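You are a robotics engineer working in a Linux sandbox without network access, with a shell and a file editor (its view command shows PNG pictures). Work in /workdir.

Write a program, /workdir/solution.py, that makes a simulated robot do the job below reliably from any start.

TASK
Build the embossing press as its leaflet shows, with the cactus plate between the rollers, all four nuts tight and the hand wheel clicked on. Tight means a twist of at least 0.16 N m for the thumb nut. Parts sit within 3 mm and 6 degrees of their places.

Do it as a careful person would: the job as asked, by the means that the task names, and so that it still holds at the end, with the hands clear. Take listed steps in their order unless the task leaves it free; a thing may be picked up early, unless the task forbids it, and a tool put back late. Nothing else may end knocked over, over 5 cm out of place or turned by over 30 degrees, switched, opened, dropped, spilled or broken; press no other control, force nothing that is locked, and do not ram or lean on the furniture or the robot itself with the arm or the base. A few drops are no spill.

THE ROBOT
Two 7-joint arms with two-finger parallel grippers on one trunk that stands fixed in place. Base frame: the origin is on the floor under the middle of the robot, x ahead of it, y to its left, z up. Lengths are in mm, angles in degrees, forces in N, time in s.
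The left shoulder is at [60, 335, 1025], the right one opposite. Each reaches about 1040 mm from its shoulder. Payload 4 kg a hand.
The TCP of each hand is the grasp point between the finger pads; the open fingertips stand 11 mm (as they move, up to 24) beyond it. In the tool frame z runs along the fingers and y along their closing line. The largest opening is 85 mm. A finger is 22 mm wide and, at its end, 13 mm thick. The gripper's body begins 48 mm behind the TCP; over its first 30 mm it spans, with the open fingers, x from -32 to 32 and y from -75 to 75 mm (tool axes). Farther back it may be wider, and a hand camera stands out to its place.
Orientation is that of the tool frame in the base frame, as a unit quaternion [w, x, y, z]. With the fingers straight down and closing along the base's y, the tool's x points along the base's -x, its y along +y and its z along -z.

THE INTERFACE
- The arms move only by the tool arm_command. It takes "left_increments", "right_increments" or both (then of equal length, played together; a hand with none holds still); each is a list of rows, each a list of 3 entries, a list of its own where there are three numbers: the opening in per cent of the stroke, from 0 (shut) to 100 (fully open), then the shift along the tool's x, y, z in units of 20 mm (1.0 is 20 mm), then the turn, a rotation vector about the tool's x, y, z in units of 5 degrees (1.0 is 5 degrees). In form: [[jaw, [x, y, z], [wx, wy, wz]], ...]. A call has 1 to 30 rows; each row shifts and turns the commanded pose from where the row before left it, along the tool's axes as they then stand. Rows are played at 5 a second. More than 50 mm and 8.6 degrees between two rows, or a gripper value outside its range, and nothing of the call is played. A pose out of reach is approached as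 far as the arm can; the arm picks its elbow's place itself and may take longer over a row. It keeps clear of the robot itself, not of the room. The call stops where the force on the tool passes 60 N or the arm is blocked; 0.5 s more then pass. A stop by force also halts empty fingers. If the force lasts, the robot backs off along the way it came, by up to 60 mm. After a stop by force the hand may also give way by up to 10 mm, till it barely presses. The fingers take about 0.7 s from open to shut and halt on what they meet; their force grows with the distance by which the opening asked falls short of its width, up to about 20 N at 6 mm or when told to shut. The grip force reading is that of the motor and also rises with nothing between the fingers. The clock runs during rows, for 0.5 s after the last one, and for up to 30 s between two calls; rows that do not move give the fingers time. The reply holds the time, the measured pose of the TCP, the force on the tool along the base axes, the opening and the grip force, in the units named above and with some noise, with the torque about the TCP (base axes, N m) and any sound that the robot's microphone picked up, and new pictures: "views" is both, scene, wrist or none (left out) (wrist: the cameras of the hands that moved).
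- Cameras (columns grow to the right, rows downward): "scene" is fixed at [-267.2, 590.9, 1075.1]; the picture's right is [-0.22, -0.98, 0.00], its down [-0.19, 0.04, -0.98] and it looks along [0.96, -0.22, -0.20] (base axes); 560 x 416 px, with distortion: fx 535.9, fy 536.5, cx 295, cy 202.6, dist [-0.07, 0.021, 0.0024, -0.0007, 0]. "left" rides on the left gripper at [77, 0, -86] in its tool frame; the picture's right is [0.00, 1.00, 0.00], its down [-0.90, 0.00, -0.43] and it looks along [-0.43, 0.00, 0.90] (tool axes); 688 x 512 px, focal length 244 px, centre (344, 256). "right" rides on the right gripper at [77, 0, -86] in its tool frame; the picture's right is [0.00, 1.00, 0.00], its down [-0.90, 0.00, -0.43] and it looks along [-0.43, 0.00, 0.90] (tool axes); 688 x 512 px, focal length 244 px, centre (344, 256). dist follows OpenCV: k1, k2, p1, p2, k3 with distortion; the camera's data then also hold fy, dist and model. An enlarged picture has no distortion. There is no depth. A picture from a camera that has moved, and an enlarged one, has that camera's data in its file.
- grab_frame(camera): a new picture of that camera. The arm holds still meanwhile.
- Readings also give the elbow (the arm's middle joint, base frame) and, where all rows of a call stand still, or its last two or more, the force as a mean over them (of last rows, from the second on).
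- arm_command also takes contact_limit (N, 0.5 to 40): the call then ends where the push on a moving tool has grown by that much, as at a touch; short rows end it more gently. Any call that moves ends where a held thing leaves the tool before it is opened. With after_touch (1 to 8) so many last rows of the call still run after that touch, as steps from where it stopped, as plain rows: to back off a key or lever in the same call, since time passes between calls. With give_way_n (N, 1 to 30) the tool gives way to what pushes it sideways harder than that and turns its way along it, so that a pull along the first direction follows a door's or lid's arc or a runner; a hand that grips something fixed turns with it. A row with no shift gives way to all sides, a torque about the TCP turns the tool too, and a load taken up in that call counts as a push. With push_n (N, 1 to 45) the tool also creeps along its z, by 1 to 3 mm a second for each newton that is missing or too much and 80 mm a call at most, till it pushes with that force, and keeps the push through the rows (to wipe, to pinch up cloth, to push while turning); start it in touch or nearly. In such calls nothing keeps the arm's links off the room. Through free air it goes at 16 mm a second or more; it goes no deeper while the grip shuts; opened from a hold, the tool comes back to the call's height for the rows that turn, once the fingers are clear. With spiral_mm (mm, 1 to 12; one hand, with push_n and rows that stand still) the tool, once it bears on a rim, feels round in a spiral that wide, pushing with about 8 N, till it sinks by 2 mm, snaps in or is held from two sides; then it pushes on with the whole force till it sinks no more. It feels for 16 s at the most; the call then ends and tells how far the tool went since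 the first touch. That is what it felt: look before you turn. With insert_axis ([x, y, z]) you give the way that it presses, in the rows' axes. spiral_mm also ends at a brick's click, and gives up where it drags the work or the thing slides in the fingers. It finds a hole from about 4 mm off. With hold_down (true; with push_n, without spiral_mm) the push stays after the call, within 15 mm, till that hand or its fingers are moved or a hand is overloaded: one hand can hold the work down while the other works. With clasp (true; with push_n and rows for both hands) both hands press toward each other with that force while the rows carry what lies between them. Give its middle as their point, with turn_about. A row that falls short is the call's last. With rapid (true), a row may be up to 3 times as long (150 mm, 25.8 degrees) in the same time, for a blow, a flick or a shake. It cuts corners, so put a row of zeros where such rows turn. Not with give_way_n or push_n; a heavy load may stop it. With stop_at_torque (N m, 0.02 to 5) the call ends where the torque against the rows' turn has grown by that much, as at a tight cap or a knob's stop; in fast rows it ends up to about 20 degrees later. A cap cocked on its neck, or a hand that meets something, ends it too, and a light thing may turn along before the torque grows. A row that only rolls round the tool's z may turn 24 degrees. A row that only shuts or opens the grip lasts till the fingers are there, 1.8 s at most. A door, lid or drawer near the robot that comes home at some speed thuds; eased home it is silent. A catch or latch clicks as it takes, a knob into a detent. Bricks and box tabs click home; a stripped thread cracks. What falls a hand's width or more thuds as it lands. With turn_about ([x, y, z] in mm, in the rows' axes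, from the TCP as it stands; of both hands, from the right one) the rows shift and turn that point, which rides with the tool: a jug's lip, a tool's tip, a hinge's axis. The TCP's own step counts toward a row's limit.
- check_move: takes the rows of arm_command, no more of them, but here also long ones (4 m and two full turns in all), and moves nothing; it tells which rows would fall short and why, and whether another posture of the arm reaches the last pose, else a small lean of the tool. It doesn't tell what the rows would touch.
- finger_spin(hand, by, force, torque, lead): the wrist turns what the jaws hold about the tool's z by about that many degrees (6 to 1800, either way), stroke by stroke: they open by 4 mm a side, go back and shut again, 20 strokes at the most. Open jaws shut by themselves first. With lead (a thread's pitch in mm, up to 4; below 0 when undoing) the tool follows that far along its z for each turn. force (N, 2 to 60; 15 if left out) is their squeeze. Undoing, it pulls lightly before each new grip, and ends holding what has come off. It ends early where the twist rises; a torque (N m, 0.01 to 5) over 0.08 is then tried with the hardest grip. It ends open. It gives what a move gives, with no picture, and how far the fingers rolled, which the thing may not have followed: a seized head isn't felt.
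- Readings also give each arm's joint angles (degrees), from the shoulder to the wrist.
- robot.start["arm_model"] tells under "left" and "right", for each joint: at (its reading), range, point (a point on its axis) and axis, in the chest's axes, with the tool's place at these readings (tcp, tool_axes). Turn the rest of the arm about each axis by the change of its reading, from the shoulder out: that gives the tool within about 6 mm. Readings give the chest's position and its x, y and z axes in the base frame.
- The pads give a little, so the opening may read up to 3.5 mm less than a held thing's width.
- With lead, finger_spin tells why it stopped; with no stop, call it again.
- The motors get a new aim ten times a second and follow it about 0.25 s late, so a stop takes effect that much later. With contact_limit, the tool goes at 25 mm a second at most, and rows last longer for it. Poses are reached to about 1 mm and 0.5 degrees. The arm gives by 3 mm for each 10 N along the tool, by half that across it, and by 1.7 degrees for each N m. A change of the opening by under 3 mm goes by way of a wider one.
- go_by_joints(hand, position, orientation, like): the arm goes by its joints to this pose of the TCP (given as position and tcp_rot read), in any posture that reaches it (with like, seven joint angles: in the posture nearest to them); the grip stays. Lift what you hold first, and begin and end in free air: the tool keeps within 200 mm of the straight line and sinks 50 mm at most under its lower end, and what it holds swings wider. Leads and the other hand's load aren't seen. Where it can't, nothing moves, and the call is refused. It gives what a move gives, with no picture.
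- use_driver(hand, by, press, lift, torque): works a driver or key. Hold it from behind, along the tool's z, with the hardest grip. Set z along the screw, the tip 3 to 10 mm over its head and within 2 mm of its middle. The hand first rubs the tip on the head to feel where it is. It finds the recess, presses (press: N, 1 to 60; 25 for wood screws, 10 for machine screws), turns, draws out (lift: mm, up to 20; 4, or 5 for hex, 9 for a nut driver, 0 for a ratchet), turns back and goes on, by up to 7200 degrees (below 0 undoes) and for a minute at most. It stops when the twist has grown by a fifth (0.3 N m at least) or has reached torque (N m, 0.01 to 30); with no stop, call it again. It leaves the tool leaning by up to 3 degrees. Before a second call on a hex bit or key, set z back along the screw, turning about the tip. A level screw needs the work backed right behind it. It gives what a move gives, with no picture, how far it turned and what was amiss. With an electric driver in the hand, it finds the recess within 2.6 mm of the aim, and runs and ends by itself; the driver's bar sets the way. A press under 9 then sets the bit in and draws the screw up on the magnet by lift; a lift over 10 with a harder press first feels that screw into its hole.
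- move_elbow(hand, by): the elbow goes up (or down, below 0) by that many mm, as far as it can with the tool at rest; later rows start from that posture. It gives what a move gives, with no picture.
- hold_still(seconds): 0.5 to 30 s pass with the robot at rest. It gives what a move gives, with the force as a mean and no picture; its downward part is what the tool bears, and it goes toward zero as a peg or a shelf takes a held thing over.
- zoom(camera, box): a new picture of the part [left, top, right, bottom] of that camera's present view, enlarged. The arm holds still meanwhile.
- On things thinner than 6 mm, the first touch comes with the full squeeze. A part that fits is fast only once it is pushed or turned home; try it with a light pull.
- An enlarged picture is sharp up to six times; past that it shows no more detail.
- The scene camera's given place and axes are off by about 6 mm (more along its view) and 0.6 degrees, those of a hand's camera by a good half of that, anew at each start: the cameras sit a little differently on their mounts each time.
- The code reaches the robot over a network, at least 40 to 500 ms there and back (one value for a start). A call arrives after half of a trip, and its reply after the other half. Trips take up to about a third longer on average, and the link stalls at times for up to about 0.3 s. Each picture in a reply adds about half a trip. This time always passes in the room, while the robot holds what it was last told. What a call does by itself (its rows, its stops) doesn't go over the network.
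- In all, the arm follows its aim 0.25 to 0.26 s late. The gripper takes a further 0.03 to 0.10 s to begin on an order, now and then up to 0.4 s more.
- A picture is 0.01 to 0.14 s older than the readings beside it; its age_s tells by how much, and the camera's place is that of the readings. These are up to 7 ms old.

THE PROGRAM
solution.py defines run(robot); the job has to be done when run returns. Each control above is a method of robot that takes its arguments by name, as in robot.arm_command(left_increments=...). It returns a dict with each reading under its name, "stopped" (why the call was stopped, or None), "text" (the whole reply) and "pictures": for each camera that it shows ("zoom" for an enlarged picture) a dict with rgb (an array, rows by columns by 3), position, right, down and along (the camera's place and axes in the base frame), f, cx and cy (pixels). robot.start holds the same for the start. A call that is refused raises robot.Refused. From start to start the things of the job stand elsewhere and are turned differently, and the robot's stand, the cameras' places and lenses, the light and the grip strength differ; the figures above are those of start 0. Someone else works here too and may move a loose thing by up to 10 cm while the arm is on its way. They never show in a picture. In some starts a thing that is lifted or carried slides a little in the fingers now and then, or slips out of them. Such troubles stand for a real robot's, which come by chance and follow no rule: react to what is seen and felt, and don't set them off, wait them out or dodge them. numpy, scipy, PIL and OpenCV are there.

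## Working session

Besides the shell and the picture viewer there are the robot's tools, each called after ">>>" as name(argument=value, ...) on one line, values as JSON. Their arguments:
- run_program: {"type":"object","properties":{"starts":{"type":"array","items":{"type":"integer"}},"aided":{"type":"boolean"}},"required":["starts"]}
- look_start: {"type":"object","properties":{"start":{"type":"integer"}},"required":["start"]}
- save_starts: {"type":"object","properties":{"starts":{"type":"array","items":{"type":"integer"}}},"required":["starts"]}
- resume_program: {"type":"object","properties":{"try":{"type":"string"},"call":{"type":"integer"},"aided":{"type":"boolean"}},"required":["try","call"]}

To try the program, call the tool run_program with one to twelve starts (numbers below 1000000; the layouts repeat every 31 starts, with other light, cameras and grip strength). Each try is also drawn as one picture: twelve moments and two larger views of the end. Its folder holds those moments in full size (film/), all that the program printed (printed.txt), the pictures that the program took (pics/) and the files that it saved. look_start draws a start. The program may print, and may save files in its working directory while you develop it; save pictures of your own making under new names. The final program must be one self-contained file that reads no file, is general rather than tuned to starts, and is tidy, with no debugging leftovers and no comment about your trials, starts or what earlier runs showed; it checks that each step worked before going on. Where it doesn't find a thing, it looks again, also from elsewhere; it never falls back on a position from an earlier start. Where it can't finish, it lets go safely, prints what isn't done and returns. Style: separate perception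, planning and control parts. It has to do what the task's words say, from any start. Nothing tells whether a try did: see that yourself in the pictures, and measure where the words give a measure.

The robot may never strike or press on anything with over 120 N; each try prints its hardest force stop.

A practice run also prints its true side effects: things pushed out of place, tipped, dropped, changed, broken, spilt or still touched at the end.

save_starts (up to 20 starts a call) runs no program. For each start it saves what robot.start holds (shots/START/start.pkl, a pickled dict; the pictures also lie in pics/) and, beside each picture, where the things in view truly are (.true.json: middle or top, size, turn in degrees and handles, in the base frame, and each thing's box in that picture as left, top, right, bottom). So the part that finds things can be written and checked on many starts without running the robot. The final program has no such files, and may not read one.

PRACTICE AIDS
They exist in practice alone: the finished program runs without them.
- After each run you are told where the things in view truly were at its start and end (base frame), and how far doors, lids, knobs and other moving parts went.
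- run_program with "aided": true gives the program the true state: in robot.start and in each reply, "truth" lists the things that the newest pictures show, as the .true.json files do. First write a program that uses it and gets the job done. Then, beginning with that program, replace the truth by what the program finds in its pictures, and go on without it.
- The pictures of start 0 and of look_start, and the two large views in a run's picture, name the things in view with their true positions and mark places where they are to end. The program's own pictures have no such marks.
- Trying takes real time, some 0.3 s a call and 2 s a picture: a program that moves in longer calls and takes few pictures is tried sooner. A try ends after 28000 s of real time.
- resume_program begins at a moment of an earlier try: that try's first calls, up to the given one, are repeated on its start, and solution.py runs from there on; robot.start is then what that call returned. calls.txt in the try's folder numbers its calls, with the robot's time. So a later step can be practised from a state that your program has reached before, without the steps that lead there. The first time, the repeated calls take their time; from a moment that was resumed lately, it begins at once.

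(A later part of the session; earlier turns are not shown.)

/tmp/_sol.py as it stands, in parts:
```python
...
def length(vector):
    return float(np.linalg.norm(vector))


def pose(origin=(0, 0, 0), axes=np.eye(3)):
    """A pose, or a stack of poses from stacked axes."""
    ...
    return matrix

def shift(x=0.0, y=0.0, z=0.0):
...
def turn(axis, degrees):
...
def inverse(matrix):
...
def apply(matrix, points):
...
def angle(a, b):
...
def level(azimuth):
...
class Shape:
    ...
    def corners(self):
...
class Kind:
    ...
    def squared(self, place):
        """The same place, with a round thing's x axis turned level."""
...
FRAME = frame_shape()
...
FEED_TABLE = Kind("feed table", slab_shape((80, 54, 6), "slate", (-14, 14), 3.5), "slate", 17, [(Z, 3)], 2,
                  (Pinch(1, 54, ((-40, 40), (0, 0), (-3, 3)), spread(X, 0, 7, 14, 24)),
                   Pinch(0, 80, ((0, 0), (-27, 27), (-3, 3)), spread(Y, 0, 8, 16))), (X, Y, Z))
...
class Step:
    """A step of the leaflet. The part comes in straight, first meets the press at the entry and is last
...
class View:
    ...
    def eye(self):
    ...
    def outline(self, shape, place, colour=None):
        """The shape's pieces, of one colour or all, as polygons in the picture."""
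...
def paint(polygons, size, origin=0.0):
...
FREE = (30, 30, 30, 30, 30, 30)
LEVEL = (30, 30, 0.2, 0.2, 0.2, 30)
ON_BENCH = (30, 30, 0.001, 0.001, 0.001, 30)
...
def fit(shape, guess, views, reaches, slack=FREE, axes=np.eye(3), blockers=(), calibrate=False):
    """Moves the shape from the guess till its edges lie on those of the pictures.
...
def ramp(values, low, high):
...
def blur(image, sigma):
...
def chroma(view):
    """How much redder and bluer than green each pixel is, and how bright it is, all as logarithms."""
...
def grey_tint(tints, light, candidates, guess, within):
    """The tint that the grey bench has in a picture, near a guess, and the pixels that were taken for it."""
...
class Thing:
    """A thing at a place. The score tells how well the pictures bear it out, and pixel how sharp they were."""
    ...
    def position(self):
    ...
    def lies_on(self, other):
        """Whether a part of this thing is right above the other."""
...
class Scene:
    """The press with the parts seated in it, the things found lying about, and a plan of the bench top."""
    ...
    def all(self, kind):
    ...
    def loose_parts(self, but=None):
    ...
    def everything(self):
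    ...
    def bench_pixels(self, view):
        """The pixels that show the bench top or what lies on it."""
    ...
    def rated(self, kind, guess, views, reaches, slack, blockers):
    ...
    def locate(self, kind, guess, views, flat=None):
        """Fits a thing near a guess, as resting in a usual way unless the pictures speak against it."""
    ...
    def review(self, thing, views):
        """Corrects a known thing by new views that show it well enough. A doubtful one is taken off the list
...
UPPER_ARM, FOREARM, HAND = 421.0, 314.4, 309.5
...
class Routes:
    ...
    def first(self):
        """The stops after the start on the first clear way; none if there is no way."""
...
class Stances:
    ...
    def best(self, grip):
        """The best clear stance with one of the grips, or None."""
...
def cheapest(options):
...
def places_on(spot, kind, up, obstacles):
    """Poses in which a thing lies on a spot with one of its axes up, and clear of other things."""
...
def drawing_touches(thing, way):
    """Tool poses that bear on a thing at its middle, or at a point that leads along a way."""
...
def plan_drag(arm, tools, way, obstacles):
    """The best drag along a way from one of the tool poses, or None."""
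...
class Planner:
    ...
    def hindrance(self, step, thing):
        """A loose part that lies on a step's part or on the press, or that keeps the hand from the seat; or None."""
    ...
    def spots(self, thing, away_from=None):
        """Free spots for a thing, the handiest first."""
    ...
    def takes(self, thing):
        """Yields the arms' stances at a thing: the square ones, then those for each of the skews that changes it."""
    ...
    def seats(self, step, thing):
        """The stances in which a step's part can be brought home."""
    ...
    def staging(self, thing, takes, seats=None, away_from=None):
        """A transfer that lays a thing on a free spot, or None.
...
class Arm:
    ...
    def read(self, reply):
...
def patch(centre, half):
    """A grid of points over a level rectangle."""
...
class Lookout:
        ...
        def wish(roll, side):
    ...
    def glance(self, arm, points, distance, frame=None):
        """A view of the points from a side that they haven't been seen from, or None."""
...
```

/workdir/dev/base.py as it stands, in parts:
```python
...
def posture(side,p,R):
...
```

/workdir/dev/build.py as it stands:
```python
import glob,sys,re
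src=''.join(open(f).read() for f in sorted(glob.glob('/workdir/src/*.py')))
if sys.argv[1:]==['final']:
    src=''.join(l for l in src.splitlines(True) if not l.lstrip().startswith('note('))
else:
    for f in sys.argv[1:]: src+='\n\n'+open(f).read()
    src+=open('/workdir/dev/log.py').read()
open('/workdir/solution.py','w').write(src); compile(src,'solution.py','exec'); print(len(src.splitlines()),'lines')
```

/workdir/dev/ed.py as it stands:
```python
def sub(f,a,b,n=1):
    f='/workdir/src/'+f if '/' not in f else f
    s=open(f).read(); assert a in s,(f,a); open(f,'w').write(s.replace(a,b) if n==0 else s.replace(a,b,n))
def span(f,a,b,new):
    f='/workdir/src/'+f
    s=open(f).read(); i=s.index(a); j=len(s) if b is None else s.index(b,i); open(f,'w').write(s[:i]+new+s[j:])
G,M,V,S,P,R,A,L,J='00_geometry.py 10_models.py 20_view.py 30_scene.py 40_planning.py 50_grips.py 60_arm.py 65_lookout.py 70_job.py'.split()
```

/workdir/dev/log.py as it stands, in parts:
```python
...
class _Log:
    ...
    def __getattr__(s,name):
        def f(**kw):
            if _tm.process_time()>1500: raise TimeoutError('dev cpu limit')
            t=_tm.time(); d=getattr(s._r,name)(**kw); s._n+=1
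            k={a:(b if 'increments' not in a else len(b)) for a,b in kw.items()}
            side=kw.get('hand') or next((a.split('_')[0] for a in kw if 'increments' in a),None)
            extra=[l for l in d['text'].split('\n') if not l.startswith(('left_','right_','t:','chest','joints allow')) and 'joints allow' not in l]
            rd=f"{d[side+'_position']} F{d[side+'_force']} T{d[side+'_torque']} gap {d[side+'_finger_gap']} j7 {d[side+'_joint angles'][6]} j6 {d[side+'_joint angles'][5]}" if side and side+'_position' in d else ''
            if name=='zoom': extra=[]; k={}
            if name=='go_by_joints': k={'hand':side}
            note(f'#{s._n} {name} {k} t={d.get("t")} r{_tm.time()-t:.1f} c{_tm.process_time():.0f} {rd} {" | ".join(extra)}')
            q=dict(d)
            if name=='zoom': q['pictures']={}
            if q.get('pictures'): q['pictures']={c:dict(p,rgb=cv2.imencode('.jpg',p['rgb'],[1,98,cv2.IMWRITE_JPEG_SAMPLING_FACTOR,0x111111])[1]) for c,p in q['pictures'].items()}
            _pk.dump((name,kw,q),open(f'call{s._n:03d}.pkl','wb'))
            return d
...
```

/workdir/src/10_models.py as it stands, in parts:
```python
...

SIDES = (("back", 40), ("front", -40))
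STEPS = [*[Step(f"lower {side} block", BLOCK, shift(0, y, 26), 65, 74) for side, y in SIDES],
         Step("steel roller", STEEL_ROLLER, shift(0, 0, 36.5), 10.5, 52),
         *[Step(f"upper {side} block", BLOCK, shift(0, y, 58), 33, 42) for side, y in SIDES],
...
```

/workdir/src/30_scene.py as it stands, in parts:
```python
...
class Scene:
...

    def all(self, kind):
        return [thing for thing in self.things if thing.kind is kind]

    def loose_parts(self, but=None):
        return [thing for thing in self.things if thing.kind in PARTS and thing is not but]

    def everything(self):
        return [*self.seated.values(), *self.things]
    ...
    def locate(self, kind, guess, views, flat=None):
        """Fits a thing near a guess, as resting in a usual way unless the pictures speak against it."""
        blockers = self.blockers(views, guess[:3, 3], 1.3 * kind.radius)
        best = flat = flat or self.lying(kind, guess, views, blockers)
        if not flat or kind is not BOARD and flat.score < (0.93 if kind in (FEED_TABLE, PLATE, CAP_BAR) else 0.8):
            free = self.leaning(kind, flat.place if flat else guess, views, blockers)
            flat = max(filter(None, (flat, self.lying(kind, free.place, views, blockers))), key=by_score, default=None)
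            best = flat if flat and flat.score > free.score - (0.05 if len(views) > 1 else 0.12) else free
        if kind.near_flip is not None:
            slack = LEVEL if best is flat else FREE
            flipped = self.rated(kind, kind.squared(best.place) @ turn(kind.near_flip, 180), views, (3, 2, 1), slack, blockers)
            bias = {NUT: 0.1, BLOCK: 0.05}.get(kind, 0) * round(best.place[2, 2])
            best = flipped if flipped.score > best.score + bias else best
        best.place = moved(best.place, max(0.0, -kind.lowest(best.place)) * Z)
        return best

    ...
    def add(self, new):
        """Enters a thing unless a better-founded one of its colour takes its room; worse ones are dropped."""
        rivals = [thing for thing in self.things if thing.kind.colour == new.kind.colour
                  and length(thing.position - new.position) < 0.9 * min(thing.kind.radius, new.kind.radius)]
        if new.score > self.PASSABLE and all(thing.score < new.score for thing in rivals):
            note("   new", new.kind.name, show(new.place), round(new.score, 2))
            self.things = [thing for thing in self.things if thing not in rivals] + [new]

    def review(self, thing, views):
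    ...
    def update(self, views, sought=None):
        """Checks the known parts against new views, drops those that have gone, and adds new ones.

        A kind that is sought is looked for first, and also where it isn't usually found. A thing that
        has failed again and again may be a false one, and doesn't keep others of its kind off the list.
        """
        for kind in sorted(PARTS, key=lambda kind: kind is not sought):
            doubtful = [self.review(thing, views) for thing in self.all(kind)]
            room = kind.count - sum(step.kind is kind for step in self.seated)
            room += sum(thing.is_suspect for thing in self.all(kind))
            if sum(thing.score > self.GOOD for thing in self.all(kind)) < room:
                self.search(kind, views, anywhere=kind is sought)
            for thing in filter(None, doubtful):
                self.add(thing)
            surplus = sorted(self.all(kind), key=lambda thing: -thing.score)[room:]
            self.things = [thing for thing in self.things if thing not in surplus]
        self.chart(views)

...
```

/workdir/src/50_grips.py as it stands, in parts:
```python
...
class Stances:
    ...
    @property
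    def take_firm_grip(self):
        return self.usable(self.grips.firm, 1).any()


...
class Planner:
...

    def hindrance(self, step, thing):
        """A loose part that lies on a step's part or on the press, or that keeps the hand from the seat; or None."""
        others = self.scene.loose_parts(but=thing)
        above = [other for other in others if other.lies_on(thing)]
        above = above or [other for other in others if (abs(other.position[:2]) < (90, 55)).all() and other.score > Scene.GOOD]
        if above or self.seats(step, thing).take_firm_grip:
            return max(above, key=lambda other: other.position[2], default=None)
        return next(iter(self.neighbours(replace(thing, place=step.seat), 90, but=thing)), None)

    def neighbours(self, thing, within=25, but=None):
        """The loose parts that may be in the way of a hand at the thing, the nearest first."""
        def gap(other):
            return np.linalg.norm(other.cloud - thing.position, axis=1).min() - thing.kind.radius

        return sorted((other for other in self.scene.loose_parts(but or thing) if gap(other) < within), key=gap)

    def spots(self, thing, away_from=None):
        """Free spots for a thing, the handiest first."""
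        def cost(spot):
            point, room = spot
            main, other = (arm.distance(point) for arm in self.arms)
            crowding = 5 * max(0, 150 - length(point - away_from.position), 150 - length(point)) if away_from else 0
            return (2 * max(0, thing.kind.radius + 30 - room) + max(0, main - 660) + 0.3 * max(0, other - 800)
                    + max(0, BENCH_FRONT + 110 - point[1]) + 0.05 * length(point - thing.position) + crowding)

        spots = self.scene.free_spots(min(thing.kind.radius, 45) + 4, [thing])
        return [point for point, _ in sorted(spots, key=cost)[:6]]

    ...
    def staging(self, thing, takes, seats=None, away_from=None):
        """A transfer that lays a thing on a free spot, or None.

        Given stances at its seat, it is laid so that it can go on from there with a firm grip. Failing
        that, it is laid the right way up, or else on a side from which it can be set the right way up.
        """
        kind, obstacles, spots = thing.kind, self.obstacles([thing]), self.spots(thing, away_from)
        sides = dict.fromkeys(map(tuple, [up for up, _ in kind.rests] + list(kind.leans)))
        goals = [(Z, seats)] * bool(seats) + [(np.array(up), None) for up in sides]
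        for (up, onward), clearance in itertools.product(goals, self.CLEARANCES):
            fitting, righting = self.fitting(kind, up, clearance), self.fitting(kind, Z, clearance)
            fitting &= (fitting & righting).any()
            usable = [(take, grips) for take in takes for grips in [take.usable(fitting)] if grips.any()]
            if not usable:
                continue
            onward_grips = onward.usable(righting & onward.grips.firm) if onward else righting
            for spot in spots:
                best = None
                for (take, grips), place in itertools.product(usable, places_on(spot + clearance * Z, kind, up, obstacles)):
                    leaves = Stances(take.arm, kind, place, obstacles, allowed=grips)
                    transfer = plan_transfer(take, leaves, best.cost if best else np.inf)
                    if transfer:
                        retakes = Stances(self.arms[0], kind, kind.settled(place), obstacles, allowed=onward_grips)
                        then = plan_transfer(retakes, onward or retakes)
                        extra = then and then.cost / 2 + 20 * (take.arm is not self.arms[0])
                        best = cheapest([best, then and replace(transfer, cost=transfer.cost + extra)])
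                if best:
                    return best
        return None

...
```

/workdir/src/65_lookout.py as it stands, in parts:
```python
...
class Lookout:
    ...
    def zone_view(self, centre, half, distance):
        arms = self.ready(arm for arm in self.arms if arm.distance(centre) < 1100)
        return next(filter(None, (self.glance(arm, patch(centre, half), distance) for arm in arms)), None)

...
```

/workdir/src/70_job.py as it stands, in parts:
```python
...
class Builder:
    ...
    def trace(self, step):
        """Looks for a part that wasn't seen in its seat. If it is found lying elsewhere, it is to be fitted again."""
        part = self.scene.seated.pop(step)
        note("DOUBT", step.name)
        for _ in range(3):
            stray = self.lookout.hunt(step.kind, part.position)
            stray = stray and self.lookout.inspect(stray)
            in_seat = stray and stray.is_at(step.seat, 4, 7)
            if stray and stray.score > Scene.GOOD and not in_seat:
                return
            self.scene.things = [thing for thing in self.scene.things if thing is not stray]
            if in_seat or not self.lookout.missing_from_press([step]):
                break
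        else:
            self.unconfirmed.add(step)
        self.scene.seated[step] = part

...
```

```bash
cd /workdir; python3 - <<'EOF'
exec(open('dev/ed.py').read())
sub(S,'''    def all(self, kind):
        return [thing for thing in self.things if thing.kind is kind]
''','''    def all(self, kind):
        """The things of a kind, the best-founded first."""
        return sorted((thing for thing in self.things if thing.kind is kind), key=by_score, reverse=True)

    def drop(self, things):
        self.things = [thing for thing in self.things if thing not in things]
''')
sub(S,'''            self.things = [thing for thing in self.things if thing not in rivals] + [new]
''','''            self.drop(rivals)
            self.things.append(new)
''')
sub(S,'''            doubtful = [self.review(thing, views) for thing in self.all(kind)]
''','''            doubtful = [self.review(thing, views) for thing in self.all(kind)]
            self.drop([twin for thing, twin in itertools.combinations(self.all(kind), 2)
                       if length(thing.position - twin.position) < kind.radius / 2])
''')
sub(S,'''            surplus = sorted(self.all(kind), key=lambda thing: -thing.score)[room:]
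            self.things = [thing for thing in self.things if thing not in surplus]
''','''            self.drop(self.all(kind)[room:])
''')
sub(S,"drops those that have gone, and adds new ones.","drops those that have gone or are there twice, and adds new ones.")
sub(J,"            self.scene.things = [thing for thing in self.scene.things if thing is not stray]\n","            self.scene.drop([stray])\n")
EOF
sed -i 's/process_time()>1500/process_time()>2500/' dev/log.py
python3 dev/s.py 029_start169 'lower front block|steel roller|right feed table' 100 | cut -c1-190 | head -90; python3 dev/s.py 029_start168 'front cap bar' 30 | cut -c1-190
```

```text
54 STEP lower front block 54
61 inspected [28 -94.9 16 -71.2 0.2 -0.1] 0.92
61 TRANSFER left [0 0 27 180 0 180] [28.1 -95 43 108.8 -0.2 -179.9] [0 -40 53 0 0 180] [ 0.  0. 30.] 35 35 8.70
63 hover [29.3 -96.2 16.1 -71.2 -0.3 0] 0.94 118 (1.79, 0.49)
69 in hand [0.3 0.4 1.3 0 -0.3 0.1] 0.94 79
70 go_by_joints stopped (left hand): the held thing left the tool
70 PRINT lower front block: the left arm was stopped on its way
70 STEP lower front block 70
79 SEAT lower back block [0 0.2 1 0.9 0.5 1.4] 1.09 221
83 inspected [14.1 -128 9.5 -32.1 0 90] 0.90
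83 STAGING bearing block right [0 17.7 10.2 -90 -60 180] [8.6 -136.7 27.2 -122.1 30 -180] [133.8 -102.3 26.2 120 -60 -180] 44 90.65
93 calibration right [-0.02 -0.02] [-0.1 0.2 0 0.1 0 0] [-2.6 -0.3 -0.9 -0.2 -0.2 -0.6] 0.74 1374
95 hover [14.7 -127 10.3 -32.7 -0.2 90] 0.89 111 (1.43, 0.61)
100 arm_command stopped in row 5 (right hand): the held thing left the tool
100 PRINT lower front block: the bearing block didn't come up
100 STEP lower front block 100
112 SEAT lower back block [0.2 -0.2 0 -0.3 0.7 -0.6] 1.09 195
147 STEP lower front block 147
153 inspected [15.9 -124.2 9.5 -32.3 0.1 90] 0.89
153 STAGING bearing block right [0 23.3 17.9 -90 -52.5 180] [6.4 -139.3 32.9 -122.3 37.5 179.9] [-160 18.7 33.9 90 -52.5 180] 44 141.57
157 hover [16.1 -124.6 10.2 -32.5 -0.1 90.1] 0.88 119 (0.81, 0.33)
163 in hand [0 0.4 -0.5 0.2 0.4 0.3] 0.90 73
163 refused [-110 -108 79.3 89.2 -52.8 -179.3] it found no way there; nothing moved
168 in hand [0 0 0.1 0 0 0] 0.94 71
172 STEP lower front block 172
179 inspected [-160.2 43.3 16 -179.9 -0.1 0.1] 0.91
179 TRANSFER left [0 0 27 180 0 180] [-160.1 43.3 43 0.1 0.1 179.9] [0 -40 53 0 0 180] [ 0.  0. 30.] 35 35 8.58
181 hover [-161.2 43.2 16 179.9 -0.5 0.1] 0.94 118 (1.04, 0.43)
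187 in hand [0.7 0.3 0.1 0.1 -0.7 -0] 0.94 80
191 in hand [-0.1 0 0.2 -0.1 0 0] 0.88 78
193 inserted 0.43 [-0.6 -0.3 -0.4 0.1 0 0.1] [ 0.28 -0.14  1.  ]
194    slid [0 0 0 0 0 0] 0 0 firm 0 0
194 in hand [0 0 0 0 0 0] 0 0
194 to go 0.43
198 SEAT lower front block [-0.6 -0.3 0.1 -0.4 0.7 -3.1] 0.98 54
198 STEP steel roller 198
202 inspected [-195.6 -51.1 21.1 -18.7 -30 -0.1] 0.72
202 TRANSFER left [0 0 -20.6 90 0 0] [-195.6 -51.1 41.7 71.2 0.1 180] [0 0 57.1 90 0 180] [ 0.  0. 30.] 42 35 6.21
204 hover [-194.3 -50.4 21.2 -18.5 -30 -0.4] 0.83 122 (1.47, 0.29)
210 in hand [-0.3 -0.3 -0.6 -0.1 0 1] 0.87 69
211 go_by_joints stopped (left hand): the held thing left the tool
211 PRINT steel roller: the left arm was stopped on its way
211 STEP steel roller 211
220 SEAT lower back block [0.3 -0.2 1.5 1.1 0.8 1.3] 1.12 206
220 SEAT lower front block [0 0.5 0.4 1.2 1.4 -1] 1.11 209
224 inspected [-151.4 20.6 13.1 -8.3 -45 -0.4] 0.71
224 TRANSFER left [0 0 -19.6 90 0 0] [-151.4 20.7 32.7 81.4 0.3 180] [0 0 56.1 90 0 180] [ 0.  0. 30.] 42 35 5.54
226 hover [-150.8 20.2 13.3 -8 -45 -1] 0.68 124 (0.68, 0.48)
232    slid [-0.3 0 -0.6 0.1 0 1.4] 0.79 67 firm 0.79 69
232 in hand [-0.3 0.1 -0.7 0.1 0 0.9] 0.79 69
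236 in hand [0 0.3 -0.5 0 0 -0] 0.82 69
238 inserted 0.93 [0.7 0.7 -0.9 -0.3 -0.4 -0.1] [-0.28 -1.7   2.5 ]
239    slid [0.2 3.3 -4.1 -0.4 0 -1.6] 0.78 44 firm 0.77 38
239 in hand [0.2 0.4 -0.5 -0.3 0 0.3] 0.77 38
239 to go 1.44
243 SEAT steel roller [-0.4 1.7 2.8 0.2 0 -0.1] 1.12 99
311 STEP right feed table 311
315 inspected [114.8 19.3 10.4 -79.5 1.5 -13.8] 0.83
315 TRANSFER left [24 0 -19.7 0 0 0] [115.2 43.3 30.2 100.5 -1.5 -166.2] [82 0 65.7 0 0 180] [ 0.  0. 30.] 70 70 26.82
318 hover [116.5 18.8 11.5 -79.2 0.6 -13.8] 0.94 129 (2.11, 0.99)
322 PRINT right feed table: the fingers didn't close on the feed table
322 STEP right feed table 322
331 inspected [-325.4 269.6 12.6 -85.6 -0.4 0.1] 0.84
331 TRANSFER left [-24 0 -15.7 0 0 0] [-323.6 245.8 28.5 94.4 0.4 179.9] [82 0 61.7 180 0 180] [ 0.  0. 30.] 70 70 15.76
334 hover [-324.9 269.3 13.2 -85.9 -0.7 0.1] 0.90 127 (0.82, 0.37)
340 in hand [0.2 0 0 -0.4 0.3 -0.5] 0.92 107
344    slid [0.5 0 0 -0.1 -0.9 -0.5] 0.75 107 firm 0.75 107
344 in hand [0.5 0 -0.1 0 -0.5 -0.2] 0.75 107
346 inserted 1.52 [0.8 0.8 -1.6 -0.3 -0.2 -0.1] [0.56 0.85 1.4 ]
347 in hand [0 0 0.1 -0.1 0 -0.1] 0.83 107
347 to go 1.39
351 SEAT right feed table [-0.1 -0.5 0.7 0 -1.4 0.7] 1.15 127
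261 STEP front cap bar 261
265 inspected [-305 271.5 5.3 -155 0.3 -0.4] 0.87
265 STAGING cap bar right [12.5 0 -28.1 0 15 0] [-317.9 268.5 33 177.2 -14.6 171.3] [177.2 -30.2 33.1 -150 -15 180] 68 98.50
268 hover [-304.9 270.7 5.1 -154.9 0.2 -0.3] 0.96 119 (0.75, 0.12)
280 PRINT front cap bar: the fingers didn't close on the cap bar
280 STEP front cap bar 280
286 inspected [-303.7 287.6 5.1 -173.2 0.1 -0.2] 0.90
286 STAGING cap bar right [2.7 0 -27.1 0 15 0] [-307.7 285.2 31.9 159 -14.7 171.5] [185.6 -25.4 32.1 -150 -15 180] 56 95.68
288 hover [-303.4 287.8 5.2 -173.1 0.1 -0.6] 0.94 120 (0.36, 0.46)
300 in hand [-0.6 -0.1 0 -0.9 -0.4 -0.3] 0.90 61
306 in hand [0 0.1 0 0 0 -0.1] 0.93 60
310 STEP front cap bar 310
314 inspected [187.7 -24.3 5 -150.4 0 179.8] 0.93
314 TRANSFER right [-31.1 0 -23.9 180 -7.5 0] [214.8 -9 28.9 29.6 7.5 -179.8] [-31.1 -40 103.9 -180 7.5 -180] [ 0.  0. 30.] 32 32 33.96
316 hover [186.5 -24.6 4.9 -150.6 0.1 179.8] 0.95 97 (1.20, 0.23)
322 in hand [0 0.2 -0.4 0 0.1 0.3] 0.90 53
327 in hand [0 -0.1 0.2 0 0 0] 0.89 50
329 inserted 0.71 [-1 0.4 -0.5 0 -0.2 -0] [-0.21 -0.21  4.8 ]
330 in hand [0.1 -0.1 -0.1 0.1 0 0] 0.88 35
330 to go 0.78
334 SEAT front cap bar [-0.2 -0.1 0.5 0 -0.2 1.4] 1.25 107
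```

```bash
cd /workdir; python3 dev/build.py final; awk 'length>120' solution.py | wc -l; awk 'length>125 {print FILENAME": "FNR": "length": "$0}' solution.py | cut -c1-190; python3 -m pyflakes solution.py 2>&1 | head; cat src/00_geometry.py
```

```text
2815 lines
19
solution.py: 830: 128:             "slate": ramp(light, -0.1, -0.25) * ramp(light, -1.2, -0.95) * ramp(blue - red, 0.02, 0.07) * ramp(tint, 0.2, 0.15),
solution.py: 997: 126:         return [(FRAME, np.eye(4))] + [(thing.kind.shape, thing.place) for thing in self.everything() if thing not in without]
solution.py: 1023: 130:             outline = cv2.convexHull(((apply(place, shape.corners) - self.cells[0, 0])[:, :2] / self.CELL + 1).astype(np.float32))
solution.py: 1123: 127:             flipped = self.rated(kind, kind.squared(best.place) @ turn(kind.near_flip, 180), views, (3, 2, 1), slack, blockers)
solution.py: 1911: 127:         above = above or [other for other in others if (abs(other.position[:2]) < (90, 55)).all() and other.score > Scene.GOOD]
python3.13: No module named pyflakes
"""Builds the embossing press of the leaflet with a two-armed robot.

The file has five parts: geometry, the models of the things, perception, planning and control.
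Lengths are in mm and angles in degrees. A pose is a 4 x 4 matrix. Once the press's frame has been
found, all is given in its axes: x to the right as seen from its front, y to its back and z up from
the bench top.
"""
import collections
import functools
import itertools
from dataclasses import dataclass, replace

import cv2
import numpy as np
from scipy.sparse.csgraph import dijkstra
from scipy.spatial import ConvexHull
from scipy.spatial.transform import Rotation

# ======================================================================================
# Geometry
# ======================================================================================

X, Y, Z = np.eye(3)
SIGNS = (1, -1)


def unit(vectors):
    return vectors / (np.linalg.norm(vectors, axis=-1, keepdims=True) + 1e-12)


def length(vector):
    return float(np.linalg.norm(vector))


def pose(origin=(0, 0, 0), axes=np.eye(3)):
    """A pose, or a stack of poses from stacked axes."""
    matrix = np.zeros(np.shape(axes)[:-2] + (4, 4))
    matrix[..., :3, :3], matrix[..., :3, 3], matrix[..., 3, 3] = axes, origin, 1
    return matrix


def shift(x=0.0, y=0.0, z=0.0):
    return pose((x, y, z))


def rotation(vector):
    """The matrix of a rotation vector given in degrees."""
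    return cv2.Rodrigues(np.radians(np.asarray(vector, float)))[0]


def rotation_vector(matrix):
    return Rotation.from_matrix(matrix[:3, :3]).as_rotvec(degrees=True)


def turn(axis, degrees):
    return pose(axes=rotation(axis * degrees))


def inverse(matrix):
    return pose(-matrix[:3, 3] @ matrix[:3, :3], matrix[:3, :3].T)


def apply(matrix, points):
    return np.asarray(points, float) @ matrix[:3, :3].T + matrix[:3, 3]


def moved(matrix, offset):
    return pose(matrix[:3, 3] + offset, matrix[:3, :3])


def dot(a, b):
    return (a * b).sum(-1)


def arctan(y, x):
    return np.degrees(np.arctan2(y, x))


def angle(a, b):
    return arctan(np.linalg.norm(np.cross(a, b), axis=-1), dot(a, b))


def swing(a, b):
    """The shortest rotation, as a vector in degrees, that takes direction a to direction b."""
    return unit(np.cross(a, b)) * angle(a, b)


def upright(up):
    """A rotation that turns one of a thing's axes upward."""
    return rotation(swing(up, Z) if up[2] > -0.5 else 180 * X)


def heading(vector):
    return arctan(vector[..., 1], vector[..., 0])


def pointing(direction, camera_side):
    """The tool's axes with the fingers along a direction and the camera toward a side."""
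    y = unit(np.cross(direction, camera_side))
    return np.stack([np.cross(y, direction), y, direction], -1)


def level(azimuth):
    radians = np.radians(azimuth)
    return np.stack([np.cos(radians), np.sin(radians), 0 * radians], -1)


def difference(a, b):
    """How far apart two poses are, in mm and in degrees."""
    return length(a[:3, 3] - b[:3, 3]), length(rotation_vector(a[:3, :3].T @ b[:3, :3]))


def between(a, b, share):
    """The pose at a share of the straight way from a to b."""
    step = inverse(a) @ b
    return a @ pose(share * step[:3, 3], rotation(share * rotation_vector(step)))


def interpolate(start, goal, stride, arc=6.0):
    """Evenly spaced poses after start up to goal, no farther apart than the stride and the arc."""
    distance, degrees = difference(start, goal)
    count = int(np.ceil(max(1, distance / stride, degrees / arc)))
    return [between(start, goal, (k + 1) / count) for k in range(count)]


class Shape:
    """A rigid thing made of convex pieces, with the edges that a camera sees on it."""

    def __init__(self, spacing=3.0):
        self.spacing = spacing
        self.pieces, self.faces, self.colours, self.barrels = [], [], [], []
        self.points, self.tangents = np.zeros((0, 3)), np.zeros((0, 3))

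    def piece(self, corners, colour):
        corners = np.array(corners, float)
        self.pieces.append(corners)
        self.faces.append(np.unique(ConvexHull(corners).equations.round(5), axis=0))
        self.colours.append(colour)
        return self

    def _edge(self, points, tangents):
        self.points = np.vstack([self.points, points])
        self.tangents = np.vstack([self.tangents, np.broadcast_to(tangents, points.shape)])

    def _along(self, a, b):
        count = max(1, round(length(b - a) / self.spacing) - 1)
        return a + np.linspace(0, 1, count + 2)[1:-1, None] * (b - a)

    def line(self, *corners):
        for a, b in itertools.pairwise(np.array(corners, float)):
            self._edge(self._along(a, b), unit(b - a))
        return self

    def ring(self, centre, axis, radius):
        spokes = self._spokes(axis, max(12, round(6.3 * radius / self.spacing)))
        self._edge(centre + radius * spokes, np.cross(axis, spokes))
        return self

    @staticmethod
    def _spokes(axis, count):
        angles = np.arange(count) * 2 * np.pi / count
        return np.outer(np.cos(angles), np.roll(axis, 1)) + np.outer(np.sin(angles), np.roll(axis, 2))

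    def box(self, xs, ys, zs, colour, edges=True):
        corners = np.array(list(itertools.product(xs, ys, zs)), float)
        for a, b in itertools.combinations(corners, 2):
            if edges and np.count_nonzero(a - b) == 1:
                self.line(a, b)
        return self.piece(corners, colour)

    def cylinder(self, centre, axis, radius, span, colour, rims=(True, True)):
        ends = [np.array(centre, float) + s * axis for s in span]
        for end, rim in zip(ends, rims):
            if rim:
                self.ring(end, axis, radius)
        self.barrels.append((self._along(*ends), axis, radius))
        return self.piece(np.vstack([end + radius * self._spokes(axis, 16) for end in ends]), colour)

    def corners(self):
        return np.vstack(self.pieces)

    def cloud(self):
        """Points all over the surface."""
        patches = []
        for corners in self.pieces:
            for a, b, c in corners[ConvexHull(corners).simplices]:
                count = int(max(length(a - b), length(b - c), length(c - a)) / self.spacing) + 2
                s, t = np.indices((count, count)).reshape(2, -1) / (count - 1)
                patches.append((a + np.outer(s, b - a) + np.outer(t, c - a))[s + t < 1.001])
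        points = np.vstack([self.corners, *patches])
        return points[np.unique(np.round(points / self.spacing), axis=0, return_index=True)[1]]

    def _planes(self):
        most = max(len(faces) for faces in self.faces)
        return np.array([np.resize(faces, (most, 4)) for faces in self.faces])

    def encloses(self, points, depth):
        """Which points lie at least so deep within one of the pieces."""
        return (self._planes[..., :3] @ points.T + self._planes[..., 3:] < -depth).all(1).any(0)

    def hides(self, points, eye, margin=-0.25):
        """Which points the shape, grown by the margin, hides from the eye."""
        normals, offsets = self._planes[..., :3], self._planes[..., 3:] - margin
        near, far = normals @ points.T + offsets, (normals @ eye)[..., None] + offsets
        crossing = near / (near - far + 1e-9)
        enters = np.where(far < near, crossing, 0).max(1)
        leaves = np.where(far > near, crossing, 1).min(1)
        return (np.maximum(enters, 0) < np.minimum(leaves, 1)).any(0)

    def edges(self, eye):
        """Points and tangents of the edges and outlines that are in view of the eye."""
        points, tangents = [self.points], [self.tangents]
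        for spine, axis, radius in self.barrels:
            out = eye - spine[0] - axis * ((eye - spine[0]) @ axis)
            lean = min(1.0, radius / length(out))
            for sign in SIGNS:
                spoke = lean * unit(out) + sign * np.sqrt(1 - lean ** 2) * np.cross(axis, unit(out))
                points.append(spine + radius * spoke)
                tangents.append(np.broadcast_to(axis, spine.shape))
        points, tangents = np.vstack(points), np.vstack(tangents)
        seen = ~self.hides(points, eye)
        return points[seen], tangents[seen]
```

```bash
cd /workdir; awk 'length>120 {print FILENAME": "FNR": "length": "$0}' src/*.py | grep -v "note(" | cut -c1-200; sed -n 1,164p src/10_models.py; sed -n 235,280p src/10_models.py
```

```text
src/10_models.py: 223: 123:          *[Step(f"{side} feed table", FEED_TABLE, shift(x, 0, 46), 5.6, 15) for side, x in (("right", 58), ("left", -58))],
src/20_view.py: 120: 123:     offsets = steps[span + 1:-span - 1] + step * np.clip((before - after) / (2 * (before - 2 * top + after) - 1e-9), -1, 1)
src/20_view.py: 235: 125:     fits = [fit(FRAME, base @ place @ turn(Z, yaw), [view], (10, 5, 3, 2), ON_BENCH) for yaw in (-3, 0, 3) for view in views]
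src/20_view.py: 242: 121:     fits = [fit(FRAME, np.eye(4), views, reaches[k:], ON_BENCH, blockers=blockers, calibrate=True) for k in (0, 1, 2, 4)]
src/30_scene.py: 62: 128:             "slate": ramp(light, -0.1, -0.25) * ramp(light, -1.2, -0.95) * ramp(blue - red, 0.02, 0.07) * ramp(tint, 0.2, 0.15),
src/30_scene.py: 230: 126:         return [(FRAME, np.eye(4))] + [(thing.kind.shape, thing.place) for thing in self.everything() if thing not in without]
src/30_scene.py: 256: 130:             outline = cv2.convexHull(((apply(place, shape.corners) - self.cells[0, 0])[:, :2] / self.CELL + 1).astype(np.float32))
src/30_scene.py: 285: 125:         return np.median([grey_tint(*chroma(view), self.bench_pixels(view), np.zeros(2), 0.22)[0] for view in views], axis=0)
src/30_scene.py: 356: 127:             flipped = self.rated(kind, kind.squared(best.place) @ turn(kind.near_flip, 180), views, (3, 2, 1), slack, blockers)
src/30_scene.py: 382: 124:                 weight = cv2.blur(cv2.blur(patches.astype(np.float32), (round(kind.radius / pixel),) * 2), (9, 9)) * patches
src/30_scene.py: 436: 125:             again = self.locate(thing.kind, thing.place, views) if fills.max() > 0.3 else Thing(thing.kind, thing.place, 0.0)
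src/40_planning.py: 34: 124:         elbow = UPPER_ARM * (np.sin(np.radians(lean))[..., None] * level(azimuth) + np.cos(np.radians(lean))[..., None] * Z)
src/40_planning.py: 269: 121:     cost = (200 * lost + 0.6 * angle(sights, -Z) + 0.3 * angle(axes[:, :, 2], -Z) + 2 * np.maximum(0, 12 - posture.spare)
src/50_grips.py: 91: 124:     def __init__(self, arm, kind, place, obstacles, way_out=LIFT * Z, allowed=True, grips=None, spinning=False, askew=None):
src/50_grips.py: 336: 127:         above = above or [other for other in others if (abs(other.position[:2]) < (90, 55)).all() and other.score > Scene.GOOD]
src/50_grips.py: 403: 124:                 for (take, grips), place in itertools.product(usable, places_on(spot + clearance * Z, kind, up, obstacles)):
src/50_grips.py: 417: 121:         return next(filter(None, (self.staging(thing, takes, away_from=away_from) for takes in self.takes(thing))), None)
src/50_grips.py: 444: 124:         drags = (cheapest(plan_drag(arm, drawing_touches(thing, way), way, obstacles) for arm in self.arms) for way in ways)
src/60_arm.py: 59: 121:         self.base, self.aim, self.measured = (inverse(press) @ matrix for matrix in (self.base, self.aim, self.measured))


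# ======================================================================================
# Models of the things
# ======================================================================================

# The frame is bolted to the bench, so the bench's edges are given in the press's axes. Walls stand
# at its right end and behind it.
BENCH_HEIGHT = 740.0
BENCH_FRONT, BENCH_BACK, BENCH_RIGHT = -135.0, 360.0, 396.0
PRESS_FLOORS = (10, 30, 48, 66, 84)
STUDS = [(x, y) for y in (40, -40) for x in (-29, 29)]


def frame_shape():
    shape = Shape(6.0).box((-100, 100), (-50.3, 50.3), (0, 10), "teal")
    for s in SIGNS:
        shape.box((100 * s, 120 * s), (-12, 12), (0, 4.5), "teal", edges=False)
        shape.box((36 * s, 80 * s), (-14, 14), (10, 43), "teal")
        for x in (44, 72):
            shape.cylinder((x * s, 0, 0), Z, 2.5, (43, 48.6), "steel", (False, False))
        for t in SIGNS:
            shape.box((10.4 * s, 42 * s), (34 * t, 46 * t), (10, 75), "teal")
            shape.cylinder((29 * s, 40 * t, 0), Z, 3, (75, 96), "steel", (False, False))
    return shape


def block_shape():
    shape = Shape(2.5).box((-10, 10), (-6.4, 6.4), (-16, 5.5), "gold", edges=False)
    for s in SIGNS:
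        shape.box((-14, 14), (6.4 * s, 9.5 * s), (-15, 5.5), "gold", edges=False)
        cheek = [(5.3, 5.5), (5.3, 13), (7.2, 16)]
        shape.piece([(x * s, y, z) for x, z in cheek + [(10, 16), (10, 5.5)] for y in (-9.5, 9.5)], "gold")
        for x, half, z in ((7.2, 9.5, 16), (5.3, 9.5, 13), (10, 6.4, 16), (10, 6.4, -14.7)):
            shape.line((x * s, -half, z), (x * s, half, z))
        shape.line((-5.3, 9.5 * s, 5.5), (5.3, 9.5 * s, 5.5))
        for t in SIGNS:
            shape.box((10 * s, 14 * s), (6.4 * t, 9.5 * t), (5.5, 16), "gold", edges=False)
            shape.line(*[(x * s, 9.5 * t, z) for x, z in cheek + [(14, 16), (14, -13)]])
            shape.line((14 * s, 9.5 * t, 16), (14 * s, 6.4 * t, 16), (14 * s, 6.4 * t, -13))
            shape.line((14 * s, 6.4 * t, 16), (10 * s, 6.4 * t, 16))
            shape.line((14 * s, 7.2 * t, -14.5), (14 * s, 8.7 * t, -14.5))
    return shape


def roller_shape(colour, front_end):
    shape = Shape().cylinder((0, 0, 0), Y, 13, (-28.5, 28.5), colour, (False, False))
    shape.ring(-30 * Y, Y, 11.5).ring(30 * Y, Y, 11.5)
    shape.cylinder((0, 0, 0), Y, 5, (30, 53), "steel", (False, True))
    shape.cylinder((0, 0, 0), Y, 5, (max(front_end, -56), -30), "steel", (True, False))
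    if front_end < -56:
        shape.cylinder((0, 0, 0), Y, 4, (front_end + 1.5, -56), "steel", (False, False))
        shape.ring(front_end * Y, Y, 2.6)
    return shape


def slab_shape(size, colour, holes=(), radius=0.0):
    shape = Shape().box(*[(-s / 2, s / 2) for s in size], colour)
    for x, s in itertools.product(holes, SIGNS):
        shape.ring(np.array([x, 0, s * size[2] / 2]), Z, radius)
    return shape


def nut_shape():
    shape = Shape(2.0).cylinder((0, 0, 0), Z, 12.2, (-2.2, 6.2), "black")
    shape.cylinder((0, 0, 0), Z, 11.2, (6.2, 7), "black", (False, True))
    shape.cylinder((0, 0, 0), Z, 8.1, (-7, -2.2), "black", (True, False))
    return shape.ring(7 * Z, Z, 3.4).ring(-7 * Z, Z, 3.4)


def wheel_shape():
    shape = Shape().cylinder((0, 0, 0), Y, 27.5, (-5.3, 5.3), "red", (False, False))
    shape.cylinder((0, 0, 0), Y, 25.8, (-7.1, 7.1), "red").barrels.pop()
    shape.cylinder((0, 0, 0), Y, 10, (7.1, 14.75), "red", (False, True))
    return shape.ring(14.75 * Y, Y, 4.5)


def board_shape():
    """The neighbouring kit's board, with room for the cacti and blossoms that stand on it."""
    shape = Shape(8.0).box((-60, 60), (-85, 85), (-10, 10), "wood")
    for spans in (((-56, 56), (-76, -9), (10, 29)), ((-46, 46), (12, 91), (10, 72)), ((-46, 8), (18, 83), (72, 90)),
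                  ((35, 45), (15, 87), (72, 97)), ((35, 45), (34, 70), (97, 114))):
        shape.box(*spans, None, edges=False)
    return shape


def leaflet_shape():
    shape = Shape(10.0).line((-210, 46, 80), (-210, 0, 0), (210, 0, 0), (210, 46, 80))
    return shape.piece([(x, y, z) for x in (-210, 210) for y, z in ((-2, 0), (151, 265), (200, 0))], "white")


@dataclass(frozen=True)
class Pinch:
    """A pair of faces that the pads can bear on: their normal, the width between them and their extent.

    The grip may be moved along the faces to each of the offsets. The bite is how far the fingertips
    reach past the point that they aim at.
    """
    axis: int
    width: float
    spans: tuple
    offsets: tuple = ((0, 0, 0),)
    least_bite: float = -8.0


@dataclass(eq=False)
class Kind:
    """A kind of thing, modelled as it sits in the press.

    girth: the least width of a patch of its colour that is worth a closer look.
    rests: the ways it can lie, the usual one first, as its upward axis and its middle's height.
    flips: the axes about which a half turn leaves it the same; round_axis: any turn does.
    near_flip: an axis about which a half turn leaves it only nearly the same.
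    leans: upward axes with which it falls onto its usual side when it is let go.
    """
    name: str
    shape: Shape
    colour: str
    girth: float
    rests: list
    count: int = 1
    pinches: tuple = ()
    flips: tuple = ()
    round_axis: np.ndarray = None
    near_flip: np.ndarray = None
    leans: tuple = ()
    headings: tuple = (-180, 180)

    def radius(self):
        shown = [corners for corners, colour in zip(self.shape.pieces, self.shape.colours) if colour]
        return float(np.linalg.norm(np.vstack(shown), axis=1).max())

    def symmetries(self):
        flips = [np.eye(4)] + [turn(axis, 180) for axis in self.flips]
        if self.round_axis is None:
            return np.array(flips)
        return np.array([flip @ turn(self.round_axis, a) for flip in flips for a in range(0, 360, 15)])

    def lowest(self, place):
        """How far the thing's lowest point is above the bench."""
        return float(apply(place, self.shape.corners)[:, 2].min())

    def settled(self, place):
        """Where the thing comes to rest if it is let go just over the bench."""
        ups = np.vstack([(place @ self.symmetries)[:, :3, :3] @ up for up, _ in self.rests])
        place = pose(place[:3, 3], rotation(swing(ups[ups[:, 2].argmax()], Z)) @ place[:3, :3])
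        return moved(place, -self.lowest(place) * Z)

    def nearest(self, place, other):
        """The pose that puts the thing at the same place and is turned least from another pose."""
        same = min(place @ self.symmetries, key=lambda turned: difference(turned, other)[1])
        if self.round_axis is None:
            return same
        tilt = swing(other[:3, :3] @ self.round_axis, same[:3, :3] @ self.round_axis)
        return pose(same[:3, 3], rotation(tilt) @ other[:3, :3])

    def squared(self, place):
        """The same place, with a round thing's x axis turned level."""
        if self.round_axis is None or abs(place[2, :3] @ self.round_axis) > 0.999:
            return place
        level_x = unit(np.cross(place[:3, :3] @ self.round_axis, Z)) @ place[:3, :3]
        return place @ turn(self.round_axis, arctan(level_x @ np.cross(self.round_axis, X), level_x @ X))


def fingertip(gap):
    """How far beyond the grasp point the fingertips stand at this opening."""
    return np.sqrt(57.15 ** 2 - (gap / 2 - 4.9) ** 2) - 32.0


@functools.cache
def hand_boxes(gap):
    """The fingers, the gripper and the arm's last links as boxes: pairs of a pose and half sizes."""
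    def box(xs, ys, zs):
        spans = np.array([xs, ys, zs], float)
        return pose(spans.mean(1)), abs(spans[:, 1] - spans[:, 0]) / 2

    def link(start, end, half_x, half_thickness):
        start, end = np.array([0, *start], float), np.array([0, *end], float)
        along = unit(end - start)
        return (pose((start + end) / 2, np.array([X, np.cross(along, X), along]).T),
                np.array([half_x, half_thickness, length(end - start) / 2]))

    tip, half = fingertip(gap), gap / 2
    boxes = []
    for s in SIGNS:
        boxes += [box((-11, 11), (half * s, (half + 8) * s), (tip - 38, tip)),
                  box((-11, 11), ((half + 6) * s, (half + 13.5) * s), (tip - 45, tip - 4)),
                  box((-14, 14), ((half + 4) * s, (half + 32) * s), (tip - 60, tip - 40)),
                  link(((half + 8) * s, tip - 43), (12.7 * s, -83), 19.5, 6),
                  box((-14, 14), (min(half + 20, 58) * s, 76 * s), (-97, -34))]
    return boxes + [box((-32, 32), (-40, 40), (-90, -47)),
                    box((-41, 41), (-41, 41), (-128, -76)),
                    box((-56, -38), (-16, 16), (-114, -75)),
                    box((38, 102), (-18, 18), (-128, -75)),
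                    box((-48, 90), (-48, 48), (-250, -128))]


@functools.cache
def hand_shape(gap):
    """What the hand's own camera sees of the gripper."""
    shape = Shape().box((-21, 21), (-30, 30), (-88, -45), "hand", edges=False)
    for place, half in hand_boxes(gap)[:10]:
        shape.piece(apply(place, list(itertools.product(*zip(-half, half)))), "hand")
    return shape
```

```bash
cd /workdir; python3 - <<'EOF'
exec(open('dev/ed.py').read())
sub(M,'''         *[Step(f"{side} feed table", FEED_TABLE, shift(x, 0, 46), 5.6, 15) for side, x in (("right", 58), ("left", -58))],''','''         *[Step(f"{end} feed table", FEED_TABLE, shift(x, 0, 46), 5.6, 15) for end, x in ENDS],''')
sub(M,'''SIDES = (("back", 40), ("front", -40))
''','''SIDES = (("back", 40), ("front", -40))
ENDS = (("right", 58), ("left", -58))
''')
sub(V,'''    offsets = steps[span + 1:-span - 1] + step * np.clip((before - after) / (2 * (before - 2 * top + after) - 1e-9), -1, 1)
''','''    vertex = np.clip((before - after) / (2 * (before - 2 * top + after) - 1e-9), -1, 1)
    offsets = steps[span + 1:-span - 1] + step * vertex
''')
sub(V,'''    fits = [fit(FRAME, base @ place @ turn(Z, yaw), [view], (10, 5, 3, 2), ON_BENCH) for yaw in (-3, 0, 3) for view in views]
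''','''    fits = [fit(FRAME, base @ place @ turn(Z, yaw), [view], (10, 5, 3, 2), ON_BENCH)
            for yaw in (-3, 0, 3) for view in views]
''')
sub(V,'''blockers=blockers, calibrate=True) for k in (0, 1, 2, 4)]''','''blockers=blockers, calibrate=True)
            for k in (0, 1, 2, 4)]''')
sub(S,'''            "slate": ramp(light, -0.1, -0.25) * ramp(light, -1.2, -0.95) * ramp(blue - red, 0.02, 0.07) * ramp(tint, 0.2, 0.15),
''','''            "slate": (ramp(light, -0.1, -0.25) * ramp(light, -1.2, -0.95) * ramp(blue - red, 0.02, 0.07)
                      * ramp(tint, 0.2, 0.15)),
''')
sub(S,'''        return [(FRAME, np.eye(4))] + [(thing.kind.shape, thing.place) for thing in self.everything() if thing not in without]
''','''        """The frame and the things on the bench, as pairs of a shape and a pose."""
        things = [thing for thing in self.everything() if thing not in without]
        return [(FRAME, np.eye(4))] + [(thing.kind.shape, thing.place) for thing in things]
''')
sub(S,'''            outline = cv2.convexHull(((apply(place, shape.corners) - self.cells[0, 0])[:, :2] / self.CELL + 1).astype(np.float32))
            free &= paint([outline[:, 0]], free.shape[::-1]) == 0
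''','''            corners = (apply(place, shape.corners) - self.cells[0, 0])[:, :2] / self.CELL + 1
            free &= paint([cv2.convexHull(corners.astype(np.float32))[:, 0]], free.shape[::-1]) == 0
''')
sub(S,'''        return np.median([grey_tint(*chroma(view), self.bench_pixels(view), np.zeros(2), 0.22)[0] for view in views], axis=0)
''','''        tints = [grey_tint(*chroma(view), self.bench_pixels(view), np.zeros(2), 0.22)[0] for view in views]
        return np.median(tints, axis=0)
''')
sub(S,'''            slack = LEVEL if best is flat else FREE
            flipped = self.rated(kind, kind.squared(best.place) @ turn(kind.near_flip, 180), views, (3, 2, 1), slack, blockers)
''','''            turned_over = kind.squared(best.place) @ turn(kind.near_flip, 180)
            flipped = self.rated(kind, turned_over, views, (3, 2, 1), LEVEL if best is flat else FREE, blockers)
''')
sub(S,'''                weight = cv2.blur(cv2.blur(patches.astype(np.float32), (round(kind.radius / pixel),) * 2), (9, 9)) * patches
''','''                density = cv2.blur(patches.astype(np.float32), (round(kind.radius / pixel),) * 2)
                weight = cv2.blur(density, (9, 9)) * patches
''')
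sub(S,'''            again = self.locate(thing.kind, thing.place, views) if fills.max() > 0.3 else Thing(thing.kind, thing.place, 0.0)
''','''            gone = Thing(thing.kind, thing.place, score=0.0)
            again = self.locate(thing.kind, thing.place, views) if fills.max() > 0.3 else gone
''')
sub(P,'''        elbow = UPPER_ARM * (np.sin(np.radians(lean))[..., None] * level(azimuth) + np.cos(np.radians(lean))[..., None] * Z)
''','''        radians = np.radians(lean)[..., None]
        elbow = UPPER_ARM * (np.sin(radians) * level(azimuth) + np.cos(radians) * Z)
''')
sub(P,'''    cost = (200 * lost + 0.6 * angle(sights, -Z) + 0.3 * angle(axes[:, :, 2], -Z) + 2 * np.maximum(0, 12 - posture.spare)
            + abs(posture.joints - arm.joints).max(1) / 5 + (wish(tools, posture) if wish else 0))
''','''    cost = (200 * lost + 0.6 * angle(sights, -Z) + 0.3 * angle(axes[:, :, 2], -Z)
            + 2 * np.maximum(0, 12 - posture.spare) + abs(posture.joints - arm.joints).max(1) / 5
            + (wish(tools, posture) if wish else 0))
''')
sub(R,'''allowed=True, grips=None, spinning=False, askew=None):''','''allowed=True, grips=None, spinning=False,
                 askew=None):''')
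span(R,"    def hindrance(self, step, thing):","    def spots(self",'''    def hindrance(self, step, thing):
        """A loose part that lies on a step's part or on the press, or that keeps the hand from the seat; or None."""
        others = self.scene.loose_parts(but=thing)
        on_press = [other for other in others if (abs(other.position[:2]) < (90, 55)).all() and other.score > Scene.GOOD]
        above = [other for other in others if other.lies_on(thing)] or on_press
        if above or self.seats(step, thing).allow_firm_grip:
            return max(above, key=lambda other: other.position[2], default=None)
        return next((other for other in self.neighbours(Thing(step.kind, step.seat), 90) if other is not thing), None)

    def neighbours(self, thing, within=25):
        """The loose parts that may be in the way of a hand at the thing, the nearest first."""
        def gap(other):
            return np.linalg.norm(other.cloud - thing.position, axis=1).min() - thing.kind.radius

        return sorted((other for other in self.scene.loose_parts(but=thing) if gap(other) < within), key=gap)

''')
sub(R,"on_press = [other for other in others if (abs(other.position[:2]) < (90, 55)).all() and other.score > Scene.GOOD]","on_press = [other for other in others if other.score > Scene.GOOD and all(abs(other.position[:2]) < (90, 55))]")
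sub(R,"take_firm_grip","allow_firm_grip",0)
sub(R,'''                best = None
                for (take, grips), place in itertools.product(usable, places_on(spot + clearance * Z, kind, up, obstacles)):
''','''                best, places = None, places_on(spot + clearance * Z, kind, up, obstacles)
                for (take, grips), place in itertools.product(usable, places):
''')
sub(R,'''        return next(filter(None, (self.staging(thing, takes, away_from=away_from) for takes in self.takes(thing))), None)
''','''        return first_of(self.staging(thing, takes, away_from=away_from) for takes in self.takes(thing))
''')
sub(R,'''        drags = (cheapest(plan_drag(arm, drawing_touches(thing, way), way, obstacles) for arm in self.arms) for way in ways)
        return next(filter(None, drags), None)
''','''        return first_of(cheapest(plan_drag(arm, drawing_touches(thing, way), way, obstacles) for arm in self.arms)
                        for way in ways)
''')
sub(R,'''@dataclass
class Transfer:''','''def first_of(options):
    return next(filter(None, options), None)


@dataclass
class Transfer:''')
sub(L,"return next(filter(None, (self.glance(arm, patch(centre, half), distance) for arm in arms)), None)","return first_of(self.glance(arm, patch(centre, half), distance) for arm in arms)")
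sub(R,"return next((other for other in self.neighbours(Thing(step.kind, step.seat), 90) if other is not thing), None)","return first_of(other for other in self.neighbours(Thing(step.kind, step.seat), 90) if other is not thing)")
sub(A,'''        self.base, self.aim, self.measured = (inverse(press) @ matrix for matrix in (self.base, self.aim, self.measured))
''','''        self.base, self.aim, self.measured = inverse(press) @ [self.base, self.aim, self.measured]
''')
EOF
awk 'length>120 {print FILENAME": "FNR": "length": "$0}' src/*.py | grep -v "note(" | cut -c1-200; for f in $(grep -l Traceback runs/0[12]*/log.txt); do echo $f $(grep -E "^[A-Za-z_.]*(Error|Refused)" $f | tail -1 | cut -c1-120); done
```

```text
runs/014_start11/log.txt
runs/014_start18/log.txt
runs/016_start0/log.txt
runs/016_start11/log.txt
runs/016_start18/log.txt
runs/016_start23/log.txt
runs/017_start11/log.txt
runs/017_start18/log.txt
runs/017_start2/log.txt
runs/017_start23/log.txt
runs/017_start5/log.txt
runs/018_start18/log.txt
runs/024_start132/log.txt TimeoutError: dev cpu limit
runs/026_start163/log.txt TimeoutError: dev cpu limit
runs/029_start175/log.txt TimeoutError: dev cpu limit
```

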